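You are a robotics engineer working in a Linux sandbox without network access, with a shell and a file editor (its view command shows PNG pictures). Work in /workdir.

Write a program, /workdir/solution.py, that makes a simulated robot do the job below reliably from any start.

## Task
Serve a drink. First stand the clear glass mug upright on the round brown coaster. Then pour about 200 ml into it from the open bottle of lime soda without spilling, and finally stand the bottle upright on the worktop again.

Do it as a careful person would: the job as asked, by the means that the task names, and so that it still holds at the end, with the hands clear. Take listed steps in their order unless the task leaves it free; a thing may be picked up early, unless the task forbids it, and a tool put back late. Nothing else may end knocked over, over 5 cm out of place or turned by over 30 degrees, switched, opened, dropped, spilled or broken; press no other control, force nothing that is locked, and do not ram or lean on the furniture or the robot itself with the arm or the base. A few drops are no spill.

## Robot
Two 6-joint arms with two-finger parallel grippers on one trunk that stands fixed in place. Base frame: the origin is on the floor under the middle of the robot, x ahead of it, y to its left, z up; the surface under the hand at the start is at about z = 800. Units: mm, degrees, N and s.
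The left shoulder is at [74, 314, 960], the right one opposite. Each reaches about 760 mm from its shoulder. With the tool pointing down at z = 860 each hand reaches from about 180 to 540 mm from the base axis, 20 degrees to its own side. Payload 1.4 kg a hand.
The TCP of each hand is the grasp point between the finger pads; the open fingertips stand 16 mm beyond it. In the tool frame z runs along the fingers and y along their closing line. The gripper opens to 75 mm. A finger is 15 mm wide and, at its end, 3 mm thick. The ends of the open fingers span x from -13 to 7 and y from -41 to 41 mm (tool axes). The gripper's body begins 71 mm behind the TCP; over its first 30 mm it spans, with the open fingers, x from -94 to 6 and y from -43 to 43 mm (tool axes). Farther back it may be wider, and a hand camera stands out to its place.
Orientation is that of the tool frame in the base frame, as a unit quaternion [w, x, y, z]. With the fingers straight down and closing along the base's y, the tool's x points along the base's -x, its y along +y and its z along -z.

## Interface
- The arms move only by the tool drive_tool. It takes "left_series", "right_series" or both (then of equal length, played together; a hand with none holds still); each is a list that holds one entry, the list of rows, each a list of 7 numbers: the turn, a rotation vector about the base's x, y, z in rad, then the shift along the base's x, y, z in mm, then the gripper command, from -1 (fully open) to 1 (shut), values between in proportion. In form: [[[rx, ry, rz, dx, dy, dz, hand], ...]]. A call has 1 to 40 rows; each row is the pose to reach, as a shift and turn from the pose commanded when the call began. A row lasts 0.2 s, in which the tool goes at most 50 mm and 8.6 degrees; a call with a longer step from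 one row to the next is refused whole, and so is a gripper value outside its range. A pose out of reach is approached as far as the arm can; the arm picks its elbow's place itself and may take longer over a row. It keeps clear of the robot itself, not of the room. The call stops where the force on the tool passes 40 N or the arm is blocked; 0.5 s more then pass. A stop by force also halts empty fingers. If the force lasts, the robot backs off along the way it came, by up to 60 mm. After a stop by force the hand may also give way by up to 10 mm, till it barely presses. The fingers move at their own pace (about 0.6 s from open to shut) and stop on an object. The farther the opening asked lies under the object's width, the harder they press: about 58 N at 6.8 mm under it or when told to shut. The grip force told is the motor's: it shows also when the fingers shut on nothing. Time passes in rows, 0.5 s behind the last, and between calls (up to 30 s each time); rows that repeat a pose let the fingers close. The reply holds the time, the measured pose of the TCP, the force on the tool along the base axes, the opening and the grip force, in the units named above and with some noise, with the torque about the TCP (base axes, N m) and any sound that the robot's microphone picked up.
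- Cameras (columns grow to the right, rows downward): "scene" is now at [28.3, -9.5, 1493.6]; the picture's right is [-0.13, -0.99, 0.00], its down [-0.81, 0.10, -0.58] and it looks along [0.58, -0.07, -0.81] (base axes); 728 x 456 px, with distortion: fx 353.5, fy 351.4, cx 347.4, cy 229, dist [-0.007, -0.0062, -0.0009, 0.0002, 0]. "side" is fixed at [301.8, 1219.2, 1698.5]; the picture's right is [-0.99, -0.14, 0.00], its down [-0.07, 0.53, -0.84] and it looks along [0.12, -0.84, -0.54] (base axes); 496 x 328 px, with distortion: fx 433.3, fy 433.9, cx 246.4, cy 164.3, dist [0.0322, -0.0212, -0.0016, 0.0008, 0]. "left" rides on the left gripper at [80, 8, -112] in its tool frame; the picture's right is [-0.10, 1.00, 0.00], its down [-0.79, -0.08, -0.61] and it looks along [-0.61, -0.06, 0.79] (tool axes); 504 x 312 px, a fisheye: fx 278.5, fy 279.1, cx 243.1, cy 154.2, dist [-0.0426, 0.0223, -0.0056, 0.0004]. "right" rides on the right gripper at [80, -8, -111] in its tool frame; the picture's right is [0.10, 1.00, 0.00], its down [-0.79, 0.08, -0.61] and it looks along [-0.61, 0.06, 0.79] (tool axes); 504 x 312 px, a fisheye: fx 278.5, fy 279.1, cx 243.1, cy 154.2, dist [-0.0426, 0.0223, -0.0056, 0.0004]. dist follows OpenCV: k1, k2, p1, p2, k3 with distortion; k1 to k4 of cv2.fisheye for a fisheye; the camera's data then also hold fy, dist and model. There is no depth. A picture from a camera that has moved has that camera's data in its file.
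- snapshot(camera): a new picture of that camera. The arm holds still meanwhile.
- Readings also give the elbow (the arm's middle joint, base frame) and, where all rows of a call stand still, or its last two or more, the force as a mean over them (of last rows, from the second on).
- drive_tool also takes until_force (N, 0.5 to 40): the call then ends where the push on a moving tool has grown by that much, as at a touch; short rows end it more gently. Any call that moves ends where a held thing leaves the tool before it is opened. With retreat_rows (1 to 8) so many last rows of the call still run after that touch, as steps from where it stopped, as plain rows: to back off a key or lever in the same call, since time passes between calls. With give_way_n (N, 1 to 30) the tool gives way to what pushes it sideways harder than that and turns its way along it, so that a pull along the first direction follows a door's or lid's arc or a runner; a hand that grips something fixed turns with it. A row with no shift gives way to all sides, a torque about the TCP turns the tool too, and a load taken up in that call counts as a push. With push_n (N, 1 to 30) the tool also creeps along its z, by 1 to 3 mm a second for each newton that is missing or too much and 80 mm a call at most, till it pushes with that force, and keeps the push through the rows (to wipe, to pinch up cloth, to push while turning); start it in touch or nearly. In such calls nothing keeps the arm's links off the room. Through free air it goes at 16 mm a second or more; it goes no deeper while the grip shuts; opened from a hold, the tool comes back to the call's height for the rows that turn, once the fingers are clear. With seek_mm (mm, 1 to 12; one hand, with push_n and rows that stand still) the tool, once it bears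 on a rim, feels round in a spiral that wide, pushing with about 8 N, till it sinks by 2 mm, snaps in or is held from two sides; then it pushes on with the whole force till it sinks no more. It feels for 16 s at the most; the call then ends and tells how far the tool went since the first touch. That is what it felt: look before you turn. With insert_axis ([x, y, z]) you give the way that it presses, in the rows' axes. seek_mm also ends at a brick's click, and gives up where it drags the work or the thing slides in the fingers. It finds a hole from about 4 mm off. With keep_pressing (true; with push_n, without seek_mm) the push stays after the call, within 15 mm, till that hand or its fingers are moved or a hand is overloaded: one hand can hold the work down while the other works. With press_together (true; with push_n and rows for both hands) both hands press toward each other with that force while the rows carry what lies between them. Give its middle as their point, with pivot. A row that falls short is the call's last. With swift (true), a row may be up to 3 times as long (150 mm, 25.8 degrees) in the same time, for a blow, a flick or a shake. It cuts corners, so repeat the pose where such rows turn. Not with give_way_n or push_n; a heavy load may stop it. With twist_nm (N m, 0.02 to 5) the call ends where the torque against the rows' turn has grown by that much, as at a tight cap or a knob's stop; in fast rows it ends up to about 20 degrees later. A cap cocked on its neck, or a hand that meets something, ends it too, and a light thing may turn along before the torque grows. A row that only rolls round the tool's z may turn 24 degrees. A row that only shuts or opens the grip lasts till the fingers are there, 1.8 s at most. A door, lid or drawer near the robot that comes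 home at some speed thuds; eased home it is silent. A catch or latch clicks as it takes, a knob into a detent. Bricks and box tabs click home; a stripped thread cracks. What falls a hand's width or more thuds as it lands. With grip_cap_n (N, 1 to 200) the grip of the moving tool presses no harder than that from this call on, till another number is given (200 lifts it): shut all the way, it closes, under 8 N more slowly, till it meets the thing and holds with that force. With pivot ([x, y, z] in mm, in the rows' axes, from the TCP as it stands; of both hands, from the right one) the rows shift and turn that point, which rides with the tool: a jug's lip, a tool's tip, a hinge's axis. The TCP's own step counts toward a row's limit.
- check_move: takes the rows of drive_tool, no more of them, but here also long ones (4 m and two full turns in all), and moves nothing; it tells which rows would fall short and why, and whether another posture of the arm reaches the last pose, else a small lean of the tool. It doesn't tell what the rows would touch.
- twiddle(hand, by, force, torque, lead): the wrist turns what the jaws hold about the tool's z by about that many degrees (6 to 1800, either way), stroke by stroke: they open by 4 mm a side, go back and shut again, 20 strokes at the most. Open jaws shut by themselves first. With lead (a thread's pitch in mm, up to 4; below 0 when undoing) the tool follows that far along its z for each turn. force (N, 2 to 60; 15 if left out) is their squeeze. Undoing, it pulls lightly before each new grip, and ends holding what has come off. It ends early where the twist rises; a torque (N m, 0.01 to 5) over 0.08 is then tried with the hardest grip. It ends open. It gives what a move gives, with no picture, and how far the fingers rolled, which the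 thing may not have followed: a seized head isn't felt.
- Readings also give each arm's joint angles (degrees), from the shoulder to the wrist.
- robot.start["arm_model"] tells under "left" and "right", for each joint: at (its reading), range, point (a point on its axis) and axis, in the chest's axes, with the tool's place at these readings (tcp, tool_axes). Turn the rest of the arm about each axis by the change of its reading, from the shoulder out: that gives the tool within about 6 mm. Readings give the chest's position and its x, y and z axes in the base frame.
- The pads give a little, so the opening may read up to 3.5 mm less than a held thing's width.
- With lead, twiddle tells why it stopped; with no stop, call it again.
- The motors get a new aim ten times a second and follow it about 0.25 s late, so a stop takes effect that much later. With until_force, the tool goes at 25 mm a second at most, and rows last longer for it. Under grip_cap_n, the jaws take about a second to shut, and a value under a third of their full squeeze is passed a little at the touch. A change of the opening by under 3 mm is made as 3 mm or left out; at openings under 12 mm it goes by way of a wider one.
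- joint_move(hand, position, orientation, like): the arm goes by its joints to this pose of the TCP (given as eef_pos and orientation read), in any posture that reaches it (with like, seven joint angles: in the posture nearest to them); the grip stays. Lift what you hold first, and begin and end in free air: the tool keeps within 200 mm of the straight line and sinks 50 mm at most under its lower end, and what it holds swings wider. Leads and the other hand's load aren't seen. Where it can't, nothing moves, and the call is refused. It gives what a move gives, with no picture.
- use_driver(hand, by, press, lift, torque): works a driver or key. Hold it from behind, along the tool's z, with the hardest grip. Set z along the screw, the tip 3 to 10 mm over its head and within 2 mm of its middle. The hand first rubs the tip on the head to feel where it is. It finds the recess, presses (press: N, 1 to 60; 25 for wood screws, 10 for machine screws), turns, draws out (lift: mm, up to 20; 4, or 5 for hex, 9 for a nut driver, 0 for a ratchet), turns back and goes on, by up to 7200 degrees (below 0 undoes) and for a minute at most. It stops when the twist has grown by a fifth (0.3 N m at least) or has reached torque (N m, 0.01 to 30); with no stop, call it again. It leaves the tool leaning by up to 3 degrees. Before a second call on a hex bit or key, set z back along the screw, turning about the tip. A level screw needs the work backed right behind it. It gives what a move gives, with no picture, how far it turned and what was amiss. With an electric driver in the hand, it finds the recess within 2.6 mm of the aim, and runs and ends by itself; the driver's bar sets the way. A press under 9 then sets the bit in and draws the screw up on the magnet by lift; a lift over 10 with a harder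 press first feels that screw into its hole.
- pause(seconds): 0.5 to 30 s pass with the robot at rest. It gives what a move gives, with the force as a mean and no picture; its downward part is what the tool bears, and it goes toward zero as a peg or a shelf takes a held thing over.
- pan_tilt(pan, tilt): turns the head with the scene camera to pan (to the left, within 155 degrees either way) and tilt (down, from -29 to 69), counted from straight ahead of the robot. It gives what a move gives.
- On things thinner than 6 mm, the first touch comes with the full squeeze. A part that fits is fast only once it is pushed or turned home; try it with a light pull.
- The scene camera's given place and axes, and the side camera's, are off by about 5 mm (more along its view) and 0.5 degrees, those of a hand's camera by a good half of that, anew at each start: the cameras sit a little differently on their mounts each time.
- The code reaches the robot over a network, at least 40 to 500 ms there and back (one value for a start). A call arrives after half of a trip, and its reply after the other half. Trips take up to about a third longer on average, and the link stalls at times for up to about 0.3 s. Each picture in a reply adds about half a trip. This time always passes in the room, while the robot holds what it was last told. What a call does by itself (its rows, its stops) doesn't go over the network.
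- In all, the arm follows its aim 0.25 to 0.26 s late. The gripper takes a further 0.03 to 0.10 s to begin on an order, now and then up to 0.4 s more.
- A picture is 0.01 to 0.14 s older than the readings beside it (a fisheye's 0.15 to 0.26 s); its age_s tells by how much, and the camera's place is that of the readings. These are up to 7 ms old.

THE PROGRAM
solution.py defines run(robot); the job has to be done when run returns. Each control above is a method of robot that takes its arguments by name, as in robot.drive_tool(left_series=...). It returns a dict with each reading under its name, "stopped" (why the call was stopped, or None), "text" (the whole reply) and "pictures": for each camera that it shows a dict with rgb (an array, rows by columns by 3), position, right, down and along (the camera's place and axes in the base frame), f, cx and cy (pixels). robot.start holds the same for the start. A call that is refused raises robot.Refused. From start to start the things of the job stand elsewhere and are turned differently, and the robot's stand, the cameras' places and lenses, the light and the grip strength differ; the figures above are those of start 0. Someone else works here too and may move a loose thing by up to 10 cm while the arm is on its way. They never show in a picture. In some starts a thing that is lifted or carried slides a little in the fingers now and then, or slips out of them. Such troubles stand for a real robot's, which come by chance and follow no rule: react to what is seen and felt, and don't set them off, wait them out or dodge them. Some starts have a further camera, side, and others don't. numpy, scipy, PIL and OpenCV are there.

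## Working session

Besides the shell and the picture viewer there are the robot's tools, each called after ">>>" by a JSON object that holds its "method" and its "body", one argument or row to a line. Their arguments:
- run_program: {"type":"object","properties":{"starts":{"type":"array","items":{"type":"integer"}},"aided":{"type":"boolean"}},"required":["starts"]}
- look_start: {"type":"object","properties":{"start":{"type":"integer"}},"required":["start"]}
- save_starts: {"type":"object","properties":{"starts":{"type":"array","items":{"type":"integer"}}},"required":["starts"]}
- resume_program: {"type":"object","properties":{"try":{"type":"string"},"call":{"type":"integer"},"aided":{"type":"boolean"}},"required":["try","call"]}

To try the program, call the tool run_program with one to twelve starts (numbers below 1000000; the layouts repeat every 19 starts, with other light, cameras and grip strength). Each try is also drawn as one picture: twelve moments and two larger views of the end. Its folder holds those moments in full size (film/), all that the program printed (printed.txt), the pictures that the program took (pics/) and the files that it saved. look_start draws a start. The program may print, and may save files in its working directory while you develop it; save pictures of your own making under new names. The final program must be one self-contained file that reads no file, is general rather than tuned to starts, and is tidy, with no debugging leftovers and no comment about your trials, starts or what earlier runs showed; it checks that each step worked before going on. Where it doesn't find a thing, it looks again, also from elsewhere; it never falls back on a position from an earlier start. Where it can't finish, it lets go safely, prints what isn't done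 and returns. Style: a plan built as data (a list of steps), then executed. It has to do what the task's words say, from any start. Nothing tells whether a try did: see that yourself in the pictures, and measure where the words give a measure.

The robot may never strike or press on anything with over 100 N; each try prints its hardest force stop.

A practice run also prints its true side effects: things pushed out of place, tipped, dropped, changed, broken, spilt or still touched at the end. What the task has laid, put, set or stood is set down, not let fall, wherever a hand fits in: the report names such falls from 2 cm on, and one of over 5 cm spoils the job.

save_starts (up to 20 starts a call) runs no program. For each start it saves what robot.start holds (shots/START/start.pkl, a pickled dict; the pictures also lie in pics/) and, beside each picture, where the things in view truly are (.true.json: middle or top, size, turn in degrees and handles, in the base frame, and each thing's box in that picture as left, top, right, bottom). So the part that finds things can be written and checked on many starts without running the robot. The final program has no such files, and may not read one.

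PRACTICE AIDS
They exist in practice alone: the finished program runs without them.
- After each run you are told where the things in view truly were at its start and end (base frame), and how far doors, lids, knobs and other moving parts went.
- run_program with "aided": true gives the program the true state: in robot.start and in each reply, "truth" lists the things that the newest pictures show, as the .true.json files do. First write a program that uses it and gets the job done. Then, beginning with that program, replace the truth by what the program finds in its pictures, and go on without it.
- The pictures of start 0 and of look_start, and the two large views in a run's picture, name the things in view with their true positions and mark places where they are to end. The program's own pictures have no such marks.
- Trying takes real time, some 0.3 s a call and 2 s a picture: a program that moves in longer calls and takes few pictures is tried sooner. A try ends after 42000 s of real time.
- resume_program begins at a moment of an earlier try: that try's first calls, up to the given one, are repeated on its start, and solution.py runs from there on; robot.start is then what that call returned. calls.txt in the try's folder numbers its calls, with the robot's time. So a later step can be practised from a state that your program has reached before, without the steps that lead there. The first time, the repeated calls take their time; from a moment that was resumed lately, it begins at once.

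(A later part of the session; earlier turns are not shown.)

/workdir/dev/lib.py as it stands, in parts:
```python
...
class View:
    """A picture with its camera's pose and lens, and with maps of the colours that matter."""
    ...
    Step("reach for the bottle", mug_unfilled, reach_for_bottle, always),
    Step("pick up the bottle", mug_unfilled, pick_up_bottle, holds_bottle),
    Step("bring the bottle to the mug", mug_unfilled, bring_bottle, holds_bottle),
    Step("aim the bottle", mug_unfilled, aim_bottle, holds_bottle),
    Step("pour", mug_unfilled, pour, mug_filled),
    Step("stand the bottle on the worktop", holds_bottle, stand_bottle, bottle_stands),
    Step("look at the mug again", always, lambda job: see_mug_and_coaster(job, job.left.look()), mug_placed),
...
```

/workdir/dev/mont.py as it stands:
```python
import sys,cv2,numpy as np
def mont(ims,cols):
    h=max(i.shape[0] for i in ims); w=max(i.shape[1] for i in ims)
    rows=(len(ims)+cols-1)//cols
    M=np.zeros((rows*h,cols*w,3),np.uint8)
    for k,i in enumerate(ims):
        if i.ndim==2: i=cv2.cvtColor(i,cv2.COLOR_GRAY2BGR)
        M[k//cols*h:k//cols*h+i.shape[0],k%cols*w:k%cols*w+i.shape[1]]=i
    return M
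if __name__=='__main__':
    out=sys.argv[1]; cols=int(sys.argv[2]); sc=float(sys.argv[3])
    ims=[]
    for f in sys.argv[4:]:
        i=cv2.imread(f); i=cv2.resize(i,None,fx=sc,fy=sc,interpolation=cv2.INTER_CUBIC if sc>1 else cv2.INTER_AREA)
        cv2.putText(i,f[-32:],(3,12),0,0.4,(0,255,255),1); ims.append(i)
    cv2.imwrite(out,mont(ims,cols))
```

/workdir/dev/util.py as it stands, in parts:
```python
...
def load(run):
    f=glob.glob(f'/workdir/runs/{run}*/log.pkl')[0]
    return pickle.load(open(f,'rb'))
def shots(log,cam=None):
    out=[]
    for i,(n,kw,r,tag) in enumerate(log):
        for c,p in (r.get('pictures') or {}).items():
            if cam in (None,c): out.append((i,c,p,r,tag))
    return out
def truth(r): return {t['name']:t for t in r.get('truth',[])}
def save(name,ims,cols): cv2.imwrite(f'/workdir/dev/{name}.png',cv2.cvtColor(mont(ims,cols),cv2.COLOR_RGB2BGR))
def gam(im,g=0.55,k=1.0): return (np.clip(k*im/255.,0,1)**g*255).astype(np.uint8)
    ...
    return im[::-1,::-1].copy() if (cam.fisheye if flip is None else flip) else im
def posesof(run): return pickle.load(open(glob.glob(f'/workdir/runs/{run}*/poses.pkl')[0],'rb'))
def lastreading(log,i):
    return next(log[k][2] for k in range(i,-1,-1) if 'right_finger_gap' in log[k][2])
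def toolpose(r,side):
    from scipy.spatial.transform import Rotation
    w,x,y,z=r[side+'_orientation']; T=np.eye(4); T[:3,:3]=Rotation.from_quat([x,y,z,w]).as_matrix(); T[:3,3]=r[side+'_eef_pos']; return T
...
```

View /workdir/runs/012_start25/film.png

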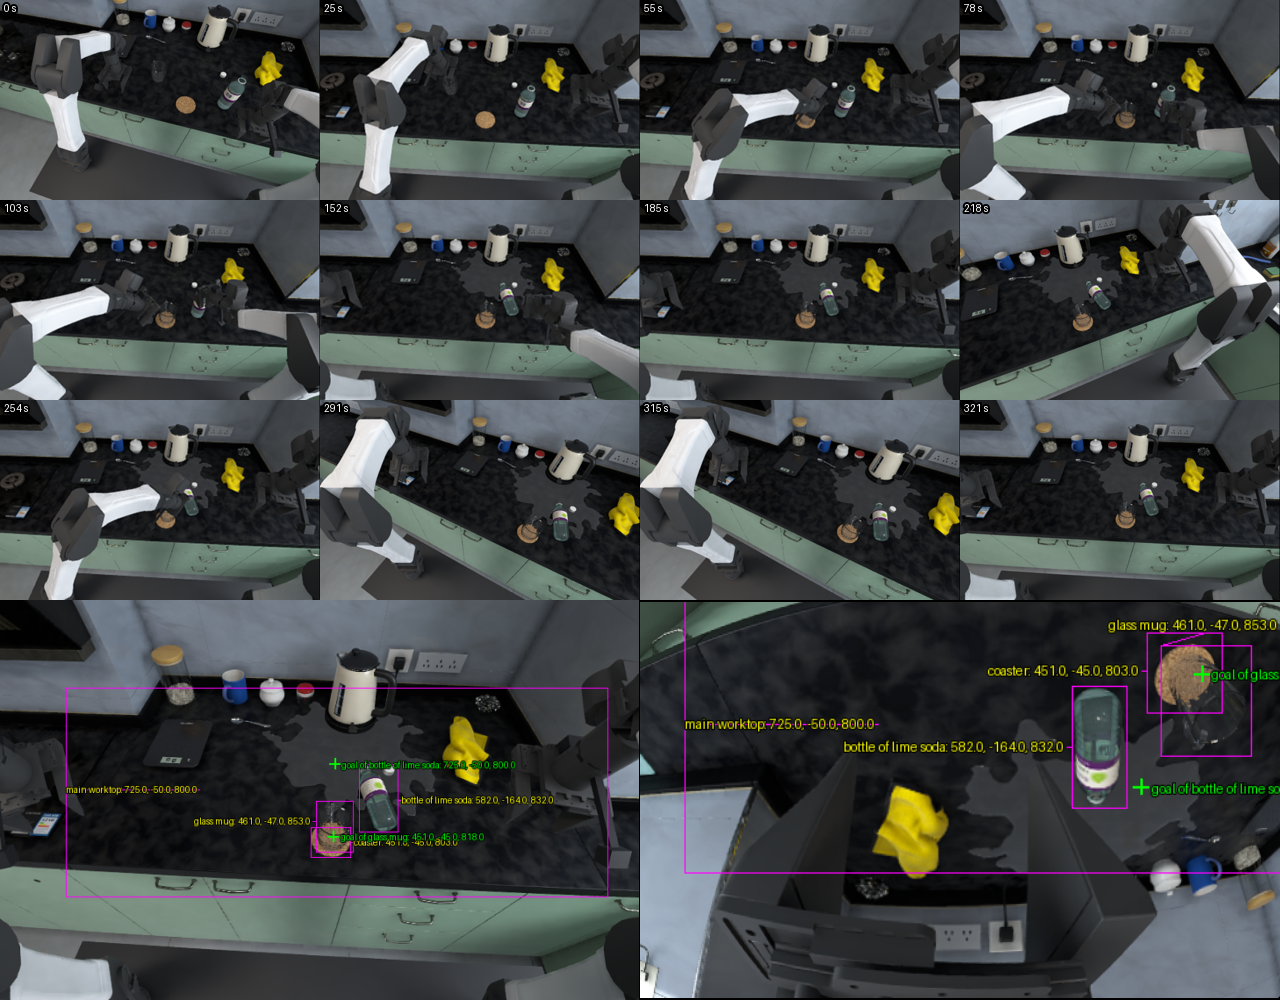

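```bash
cd /workdir/dev; cat > w11.py <<'E'
from util import *; from lib import *
run,a,b=sys.argv[1],int(sys.argv[2]),int(sys.argv[3])
log=load(run); print(run)
for i in range(a,min(b,len(log))):
    n,kw,r,tag=log[i]; t=truth(r).get('bottle of lime soda'); rr=lastreading(log,i); T=toolpose(rr,'right')
    if t is None: print(i,n,tag); continue
    c=np.array(t['centre']); loc=(c-T[:3,3])@T[:3,:3]
    print(i,'%.0f'%rr['clock'],n[:5],tag[:14].ljust(14),'c',c,'tilt',t['tilt'],'z',t['foot_top_z'][0],'in tool',np.round(loc),'gap',rr['right_finger_gap'],'grip',rr['right_gripper_force'],'F',np.round(rr['right_force']),r.get('stopped') or '')
E
python w11.py 012_start25 50 84; python w11.py 012_start19 48 78
```

```text
012_start25
50 87 drive pick up the bo c [ 501. -229.  907.] tilt 0 z 800.0 in tool [-9. -2.  4.] gap 75.0 grip 0.0 F [-3. -1.  0.] 
51 87 snaps pick up the bo c [ 501. -229.  907.] tilt 0 z 800.0 in tool [-9. -2.  4.] gap 75.0 grip 0.0 F [-3. -1.  0.] 
52 90 drive pick up the bo c [ 501. -229.  907.] tilt 0 z 800.0 in tool [-8. -2.  4.] gap 59.8 grip 17.6 F [-3. -0.  0.] 
53 92 drive pick up the bo c [ 501. -229.  907.] tilt 0 z 800.0 in tool [-9. -3.  4.] gap 59.5 grip 17.3 F [-4. -1.  3.] 
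54 92 snaps pick up the bo c [ 501. -229.  907.] tilt 0 z 800.0 in tool [-9. -3.  4.] gap 59.5 grip 17.3 F [-4. -1.  3.] 
55 95 drive pick up the bo c [ 495. -229.  907.] tilt 1 z 800.0 in tool [42. -3.  5.] gap 57.7 grip 17.9 F [ 1. -1. -5.] 
56 97 drive pick up the bo c [ 495. -230.  907.] tilt 0 z 800.0 in tool [41. -3.  5.] gap 57.7 grip 17.9 F [1. 1. 2.] 
57 98 drive pick up the bo c [ 495. -230.  907.] tilt 0 z 800.0 in tool [40. -3.  5.] gap 57.7 grip 18.1 F [-2.  1.  2.] 
58 99 drive pick up the bo c [ 495. -230.  907.] tilt 0 z 800.0 in tool [40. -5.  6.] gap 57.7 grip 17.9 F [-1. -1.  3.] 
59 99 snaps pick up the bo c [ 495. -230.  907.] tilt 0 z 800.0 in tool [40. -5.  6.] gap 57.7 grip 17.9 F [-1. -1.  3.] 
60 103 drive bring the bott c [ 495. -205.  908.] tilt 3 z 799.0 in tool [40. -6.  3.] gap 57.7 grip 18.1 F [-3. -2.  1.] 
61 104 drive bring the bott c [ 493. -201.  908.] tilt 4 z 799.0 in tool [39. -8.  2.] gap 57.0 grip 20.4 F [-1. -3.  5.] 
62 106 drive bring the bott c [ 493. -199.  908.] tilt 4 z 799.0 in tool [39. -8.  2.] gap 57.0 grip 20.7 F [ 0. -2.  7.] 
63 107 drive bring the bott c [ 492. -198.  908.] tilt 3 z 799.0 in tool [39. -8.  1.] gap 57.0 grip 20.3 F [ 2. -4.  6.] 
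64 107 snaps bring the bott c [ 492. -198.  908.] tilt 3 z 799.0 in tool [39. -8.  1.] gap 57.0 grip 20.3 F [ 2. -4.  6.] 
65 113 drive bring the bott c [ 471. -174.  900.] tilt 38 z 788.0 in tool [33. -0.  6.] gap 57.0 grip 19.2 F [-2.  0.  1.] 
66 114 drive aim the bottle c [ 474. -188.  899.] tilt 40 z 787.0 in tool [32.  1.  6.] gap 57.0 grip 19.9 F [-5.  0. -0.] 
67 116 drive aim the bottle c [ 474. -195.  898.] tilt 41 z 787.0 in tool [32.  1.  6.] gap 57.0 grip 19.7 F [-2. -0. -1.] 
68 117 drive aim the bottle c [ 474. -197.  897.] tilt 41 z 787.0 in tool [34.  2.  7.] gap 57.0 grip 19.8 F [ 0.  0. -2.] 
69 117 snaps aim the bottle c [ 474. -197.  897.] tilt 41 z 787.0 in tool [34.  2.  7.] gap 57.0 grip 19.8 F [ 0.  0. -2.] 
70 117 snaps aim the bottle c [ 474. -197.  897.] tilt 41 z 787.0 in tool [34.  2.  7.] gap 57.0 grip 19.8 F [ 0.  0. -2.] 
71 123 drive put the bottle c [ 493. -216.  910.] tilt 16 z 795.0 in tool [39. -6. -5.] gap 56.7 grip 19.3 F [-0. -1.  5.] 
72 127 drive put the bottle c [ 489. -228.  910.] tilt 14 z 797.0 in tool [40. -4. -3.] gap 56.7 grip 19.1 F [3. 0. 1.] 
73 128 drive put the bottle c [ 489. -229.  910.] tilt 14 z 797.0 in tool [39. -2. -3.] gap 56.7 grip 18.8 F [-2.  2.  2.] 
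74 129 drive put the bottle c [ 490. -228.  910.] tilt 14 z 797.0 in tool [39. -3. -2.] gap 56.7 grip 19.0 F [-2.  1.  2.] 
75 130 drive put the bottle c [ 490. -228.  910.] tilt 14 z 797.0 in tool [38. -3. -2.] gap 56.7 grip 18.9 F [-2. -1.  3.] 
76 130 snaps put the bottle c [ 490. -228.  910.] tilt 14 z 797.0 in tool [38. -3. -2.] gap 56.7 grip 18.9 F [-2. -1.  3.] 
77 136 drive put the bottle c [ 499. -226.  909.] tilt 19 z 796.0 in tool [38. -4. -9.] gap 56.7 grip 19.3 F [0. 1. 6.] 
78 140 drive put the bottle c [ 498. -226.  909.] tilt 23 z 795.0 in tool [39. -5. -6.] gap 56.7 grip 18.8 F [ 1. -0. -4.] 
79 142 drive put the bottle c [ 580. -155.  832.] tilt 90 z 789.0 in tool [ 75.  52. 109.] gap 65.7 grip 0.1 F [ 1. -0. -3.] 
80 144 drive put the bottle c [ 582. -164.  832.] tilt 90 z 794.0 in tool [ 71.  43. 111.] gap 74.7 grip 0.1 F [ 2. -1. -2.] 
81 146 drive put the bottle c [ 582. -164.  832.] tilt 90 z 794.0 in tool [ 60.  44. 200.] gap 74.7 grip 0.1 F [ 3.  1. -1.] 
82 148 drive draw the hands c [ 582. -164.  832.] tilt 90 z 794.0 in tool [ 60.  44. 200.] gap 74.7 grip 0.0 F [ 4.  1. -0.] 
83 152 drive draw the hands c [ 582. -164.  832.] tilt 90 z 794.0 in tool [ 59.  44. 200.] gap 74.7 grip 0.2 F [ 4.  0. -0.] 
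012_start19
48 87 snaps pick up the bo c [ 453. -174.  907.] tilt 0 z 800.0 in tool [-25.   3. -15.] gap 74.9 grip 0.1 F [-6. -2.  0.] 
49 90 drive pick up the bo c [ 453. -174.  907.] tilt 0 z 800.0 in tool [-26.   3. -16.] gap 59.3 grip 16.7 F [-3. -2.  2.] 
50 91 drive pick up the bo c [ 453. -174.  907.] tilt 0 z 800.0 in tool [-26.   3. -16.] gap 59.0 grip 17.4 F [-3. -1.  2.] 
51 91 snaps pick up the bo c [ 453. -174.  907.] tilt 0 z 800.0 in tool [-26.   3. -16.] gap 59.0 grip 17.4 F [-3. -1.  2.] 
52 95 drive pick up the bo c [ 452. -174.  928.] tilt 1 z 821.0 in tool [-17.   4. -15.] gap 58.2 grip 18.1 F [ 0.  0. -7.] 
53 95 snaps pick up the bo c [ 452. -174.  928.] tilt 1 z 821.0 in tool [-17.   4. -15.] gap 58.2 grip 18.1 F [ 0.  0. -7.] 
54 99 drive bring the bott c [532. -78. 910.] tilt 9 z 797.0 in tool [24.  1. -4.] gap 57.5 grip 18.5 F [-7. -2. -0.] 
55 100 drive bring the bott c [533. -78. 910.] tilt 9 z 797.0 in tool [23.  1. -5.] gap 57.5 grip 18.1 F [-2. -1.  3.] 
56 101 drive bring the bott c [534. -77. 910.] tilt 10 z 797.0 in tool [22.  1. -5.] gap 57.5 grip 18.4 F [-4. -2.  5.] 
57 103 drive bring the bott c [534. -76. 910.] tilt 10 z 797.0 in tool [22.  1. -5.] gap 57.5 grip 18.4 F [1. 1. 6.] 
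58 103 snaps bring the bott c [534. -76. 910.] tilt 10 z 797.0 in tool [22.  1. -5.] gap 57.5 grip 18.4 F [1. 1. 6.] 
59 109 drive bring the bott c [514. -86. 871.] tilt 64 z 785.0 in tool [25. -2. -1.] gap 57.5 grip 18.2 F [-9. -5.  0.] 
60 110 drive aim the bottle c [520. -85. 875.] tilt 61 z 785.0 in tool [23. -1.  1.] gap 57.5 grip 18.2 F [ 5.  3. -0.] 
61 112 drive aim the bottle c [528. -79. 885.] tilt 52 z 788.0 in tool [24. -1.  5.] gap 57.5 grip 18.3 F [0. 0. 0.] 
62 113 drive aim the bottle c [530. -78. 888.] tilt 51 z 789.0 in tool [22. -1.  5.] gap 57.5 grip 17.7 F [ 3.  1. -0.] 
63 113 snaps aim the bottle c [530. -78. 888.] tilt 51 z 789.0 in tool [22. -1.  5.] gap 57.5 grip 17.7 F [ 3.  1. -0.] 
64 113 snaps aim the bottle c [530. -78. 888.] tilt 51 z 789.0 in tool [22. -1.  5.] gap 57.5 grip 17.7 F [ 3.  1. -0.] 
65 120 drive put the bottle c [543. -81. 909.] tilt 5 z 798.0 in tool [23.  0.  0.] gap 57.5 grip 18.4 F [ 1. -0.  2.] 
66 123 drive put the bottle c [ 462. -172.  908.] tilt 3 z 799.0 in tool [23.  1. -1.] gap 57.5 grip 17.9 F [6. 2. 0.] 
67 125 drive put the bottle c [ 462. -172.  908.] tilt 3 z 799.0 in tool [22.  2. -1.] gap 57.5 grip 18.2 F [4. 1. 1.] 
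68 126 drive put the bottle c [ 461. -172.  908.] tilt 4 z 799.0 in tool [23.  0. -1.] gap 57.5 grip 17.9 F [5. 1. 2.] 
69 127 drive put the bottle c [ 461. -172.  908.] tilt 4 z 799.0 in tool [22.  1. -1.] gap 57.5 grip 18.0 F [2. 0. 2.] 
70 127 snaps put the bottle c [ 461. -172.  908.] tilt 4 z 799.0 in tool [22.  1. -1.] gap 57.5 grip 18.0 F [2. 0. 2.] 
71 134 drive put the bottle c [ 471. -170.  908.] tilt 1 z 799.0 in tool [19.  2. -6.] gap 57.5 grip 18.5 F [-1. -0.  8.] 
72 138 drive put the bottle c [ 474. -170.  908.] tilt 3 z 799.0 in tool [23.  2. -2.] gap 57.5 grip 18.3 F [-1.  1.  0.] 
73 140 drive put the bottle c [ 468. -172.  907.] tilt 0 z 800.0 in tool [24.  1. -7.] gap 66.3 grip 0.0 F [-2.  1. -1.] 
74 142 drive put the bottle c [ 468. -171.  907.] tilt 0 z 800.0 in tool [22.  3. -6.] gap 74.9 grip 0.1 F [-2.  1. -1.] 
75 145 drive put the bottle c [ 468. -171.  907.] tilt 0 z 800.0 in tool [ 9.  3. 81.] gap 74.9 grip 0.1 F [ 2.  1. -0.] 
76 147 drive draw the hands c [ 468. -171.  907.] tilt 0 z 800.0 in tool [ 8.  3. 82.] gap 74.9 grip 0.0 F [ 3.  1. -0.] 
77 151 drive draw the hands c [ 468. -171.  907.] tilt 0 z 800.0 in tool [ 8.  3. 82.] gap 74.9 grip 0.0 F [3. 0. 0.] 
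```

```bash
cd /workdir/dev; python w11.py 012_start26 99 132; cat > w12.py <<'E'
from util import *; from lib import *
ims=[]
for run in ('012_start19','012_start25','012_start26'):
    log=load(run)
    S=[s for s in shots(log) if s[4] in('aim the bottle','bring the bottle to the mug','pick up the bottle')]
    k=next(j for j,s in enumerate(S) if s[4]=='aim the bottle')
    for s in (S[k-3],S[k-1],S[k]):
        im=gam(s[2]['rgb'],0.7)[::-1,::-1].copy(); cv2.putText(im,f'{run} {s[0]} {s[1]}',(5,15),0,0.5,(255,255,0)); ims.append(im)
save('m1',ims,3)
E
python w12.py
```

```text
012_start26
99 163 snaps pick up the bo c [ 535. -137.  907.] tilt 0 z 800.0 in tool [-16.  -1. -16.] gap 75.0 grip 0.1 F [-4. -0.  0.] 
100 166 drive pick up the bo c [ 535. -137.  907.] tilt 0 z 800.0 in tool [-17.  -0. -16.] gap 57.1 grip 19.8 F [-4. -2.  0.] 
101 167 drive pick up the bo c [ 535. -137.  907.] tilt 0 z 800.0 in tool [-17.  -0. -16.] gap 57.1 grip 19.3 F [-4. -3.  2.] 
102 167 snaps pick up the bo c [ 535. -137.  907.] tilt 0 z 800.0 in tool [-17.  -0. -16.] gap 57.1 grip 19.3 F [-4. -3.  2.] 
103 170 drive pick up the bo c [ 533. -139.  907.] tilt 0 z 800.0 in tool [ 28.   1. -10.] gap 56.0 grip 19.3 F [-0. -0. -3.] 
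104 171 drive pick up the bo c [ 533. -140.  907.] tilt 0 z 800.0 in tool [ 27.  -1. -11.] gap 56.0 grip 18.9 F [5. 1. 0.] 
105 172 drive pick up the bo c [ 533. -140.  907.] tilt 0 z 800.0 in tool [ 27.  -1. -10.] gap 56.0 grip 18.9 F [4. 1. 2.] 
106 173 drive pick up the bo c [ 533. -140.  907.] tilt 0 z 800.0 in tool [ 27.  -1. -10.] gap 56.0 grip 19.3 F [4. 0. 2.] 
107 173 snaps pick up the bo c [ 533. -140.  907.] tilt 0 z 800.0 in tool [ 27.  -1. -10.] gap 56.0 grip 19.3 F [4. 0. 2.] 
108 177 drive bring the bott c [535. -69. 908.] tilt 3 z 800.0 in tool [ 28.  -1. -13.] gap 56.0 grip 18.4 F [-4. -4.  2.] 
109 178 drive bring the bott c [535. -68. 908.] tilt 3 z 799.0 in tool [ 28.  -2. -13.] gap 56.0 grip 19.2 F [-3. -4.  3.] 
110 179 drive bring the bott c [535. -67. 908.] tilt 3 z 799.0 in tool [ 27.  -2. -12.] gap 56.0 grip 19.2 F [-1. -4.  5.] 
111 180 drive bring the bott c [535. -66. 908.] tilt 4 z 799.0 in tool [ 27.  -2. -13.] gap 56.0 grip 19.3 F [-3. -4.  5.] 
112 180 snaps bring the bott c [535. -66. 908.] tilt 4 z 799.0 in tool [ 27.  -2. -13.] gap 56.0 grip 19.3 F [-3. -4.  5.] 
113 186 drive bring the bott c [510. -53. 887.] tilt 51 z 788.0 in tool [27.  5. -8.] gap 56.0 grip 18.7 F [-4. -2. -1.] 
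114 187 drive aim the bottle c [518. -68. 888.] tilt 51 z 788.0 in tool [28.  6. -8.] gap 56.0 grip 18.8 F [-2. -1. -2.] 
115 188 drive aim the bottle c [519. -69. 889.] tilt 50 z 788.0 in tool [30.  5. -7.] gap 56.3 grip 20.4 F [ 4.  1. -4.] 
116 190 drive aim the bottle c [523. -66. 892.] tilt 49 z 792.0 in tool [27.  7. -6.] gap 56.3 grip 21.2 F [ 8.  4. -4.] 
117 190 snaps aim the bottle c [523. -66. 892.] tilt 49 z 792.0 in tool [27.  7. -6.] gap 56.3 grip 21.2 F [ 8.  4. -4.] 
118 190 snaps aim the bottle c [523. -66. 892.] tilt 49 z 792.0 in tool [27.  7. -6.] gap 56.3 grip 21.2 F [ 8.  4. -4.] 
119 197 drive put the bottle c [539. -74. 910.] tilt 15 z 796.0 in tool [ 30.  -2. -17.] gap 57.4 grip 18.6 F [3. 0. 1.] 
120 200 drive put the bottle c [ 534. -130.  908.] tilt 2 z 800.0 in tool [ 31.   3. -10.] gap 55.7 grip 19.6 F [ 4.  3. -0.] 
121 201 drive put the bottle c [ 533. -131.  908.] tilt 2 z 800.0 in tool [ 30.   3. -10.] gap 55.7 grip 20.6 F [5. 3. 0.] 
122 202 drive put the bottle c [ 533. -131.  908.] tilt 2 z 800.0 in tool [ 30.   3. -10.] gap 55.7 grip 20.6 F [1. 4. 3.] 
123 203 drive put the bottle c [ 532. -133.  908.] tilt 2 z 800.0 in tool [ 29.   3. -11.] gap 55.7 grip 20.0 F [3. 4. 4.] 
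124 203 snaps put the bottle c [ 532. -133.  908.] tilt 2 z 800.0 in tool [ 29.   3. -11.] gap 55.7 grip 20.0 F [3. 4. 4.] 
125 208 drive put the bottle c [ 543. -129.  909.] tilt 5 z 798.0 in tool [ 27.   3. -16.] gap 55.7 grip 20.2 F [-8. -1.  7.] 
126 212 drive put the bottle c [ 546. -127.  909.] tilt 7 z 798.0 in tool [ 31.   0. -13.] gap 55.7 grip 20.0 F [-1. -2. -1.] 
127 214 drive put the bottle c [ 541. -129.  908.] tilt 3 z 799.0 in tool [ 34.   1. -17.] gap 65.5 grip 0.0 F [-1.  0. -2.] 
128 216 drive put the bottle c [ 541. -128.  908.] tilt 3 z 799.0 in tool [ 32.   2. -17.] gap 74.5 grip 0.1 F [ 0. -0. -0.] 
129 218 drive put the bottle c [ 535. -130.  907.] tilt 0 z 800.0 in tool [22.  2. 63.] gap 74.5 grip 0.1 F [ 4.  1. -0.] 
130 220 drive draw the hands c [ 535. -130.  907.] tilt 0 z 800.0 in tool [22.  2. 63.] gap 74.5 grip 0.1 F [3. 0. 0.] 
131 224 drive draw the hands c [ 535. -130.  907.] tilt 0 z 800.0 in tool [22.  2. 63.] gap 74.5 grip 0.0 F [ 4.  0. -0.] 
```

View /workdir/dev/m1.png

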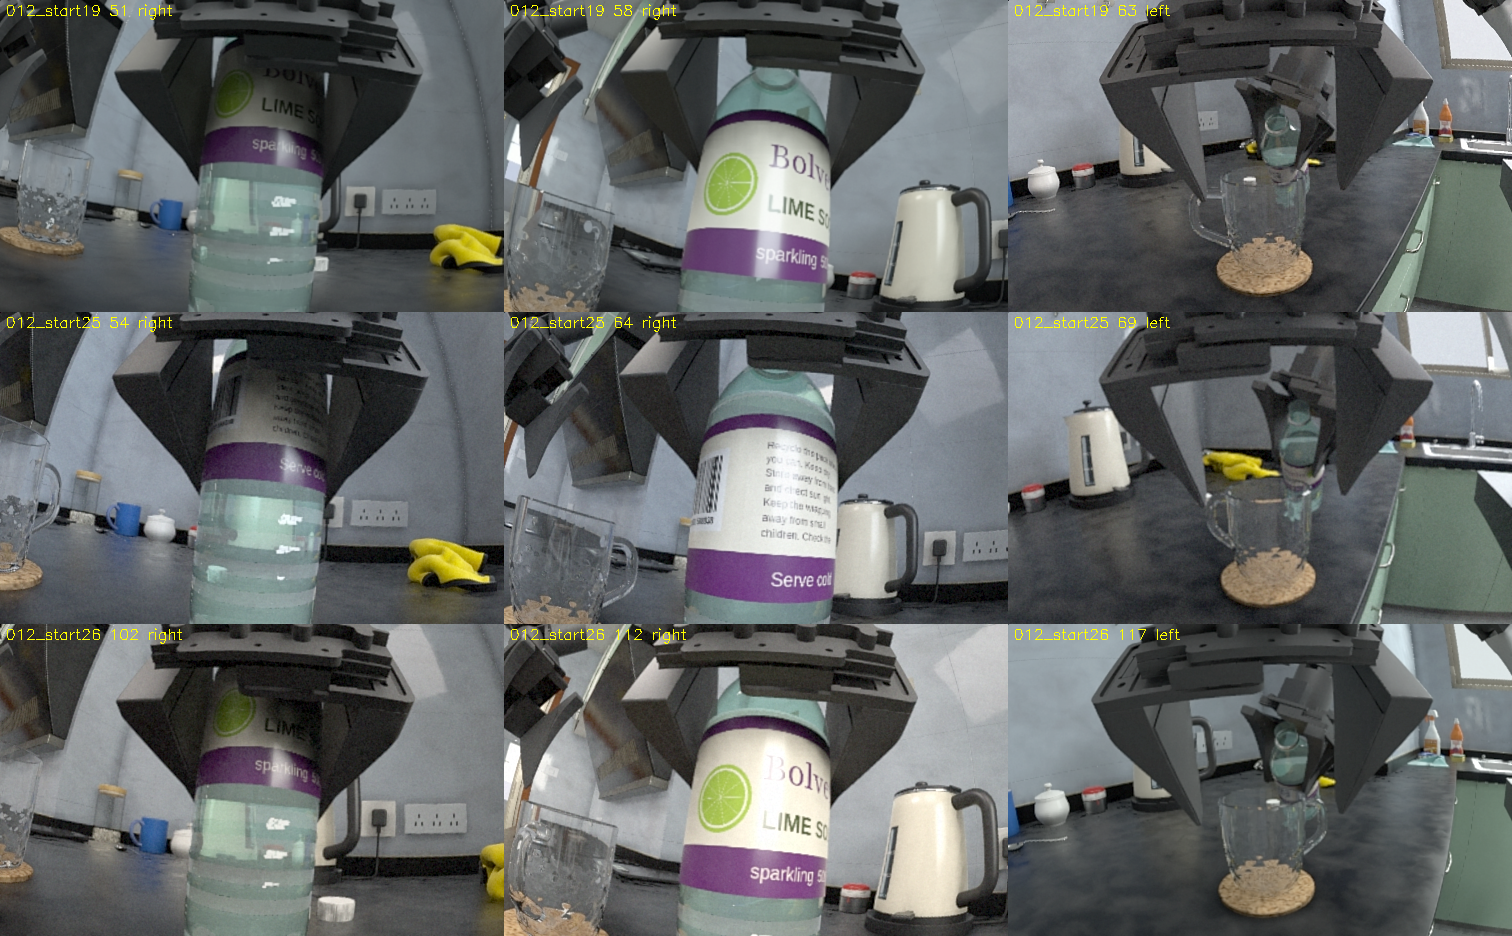

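```bash
cd /workdir/dev; cat > w13.py <<'E'
from util import *; from lib import *
import os
out=[]
for d in sorted(glob.glob('/workdir/runs/0*')):
    run=os.path.basename(d)
    if run<'007' or not os.path.exists(d+'/log.pkl') or run.startswith('009'): continue
    log=pickle.load(open(d+'/log.pkl','rb')); P=pickle.load(open(d+'/poses.pkl','rb'))
    r0=log[0][2]; mount=np.linalg.inv(toolpose(r0,'right'))@View(r0['pictures']['right']).pose
    for i,c,p,r,tag in shots(log,'right'):
        g=lastreading(log,i)['right_finger_gap']
        if 45<g<66 and i in P: out.append(dict(run=run,i=i,p=p,pose=P[i],mount=mount,tag=tag,t=truth(r).get('bottle of lime soda'),gap=g))
pickle.dump(out,open('inhand.pkl','wb')); print(len(out))
sel=[o for o in out if o['tag'] in('stand the bottle on the worktop','put the bottle back')]
ims=[]
for o in sel[:15]:
    im=gam(o['p']['rgb'],0.7)[::-1,::-1][:,100:400].copy(); cv2.putText(im,f"{o['run']} {o['i']} t{o['t'] and o['t']['tilt']}",(5,15),0,0.5,(255,255,0)); ims.append(im)
save('m1',ims,5)
E
python w13.py
```

```text
70
```

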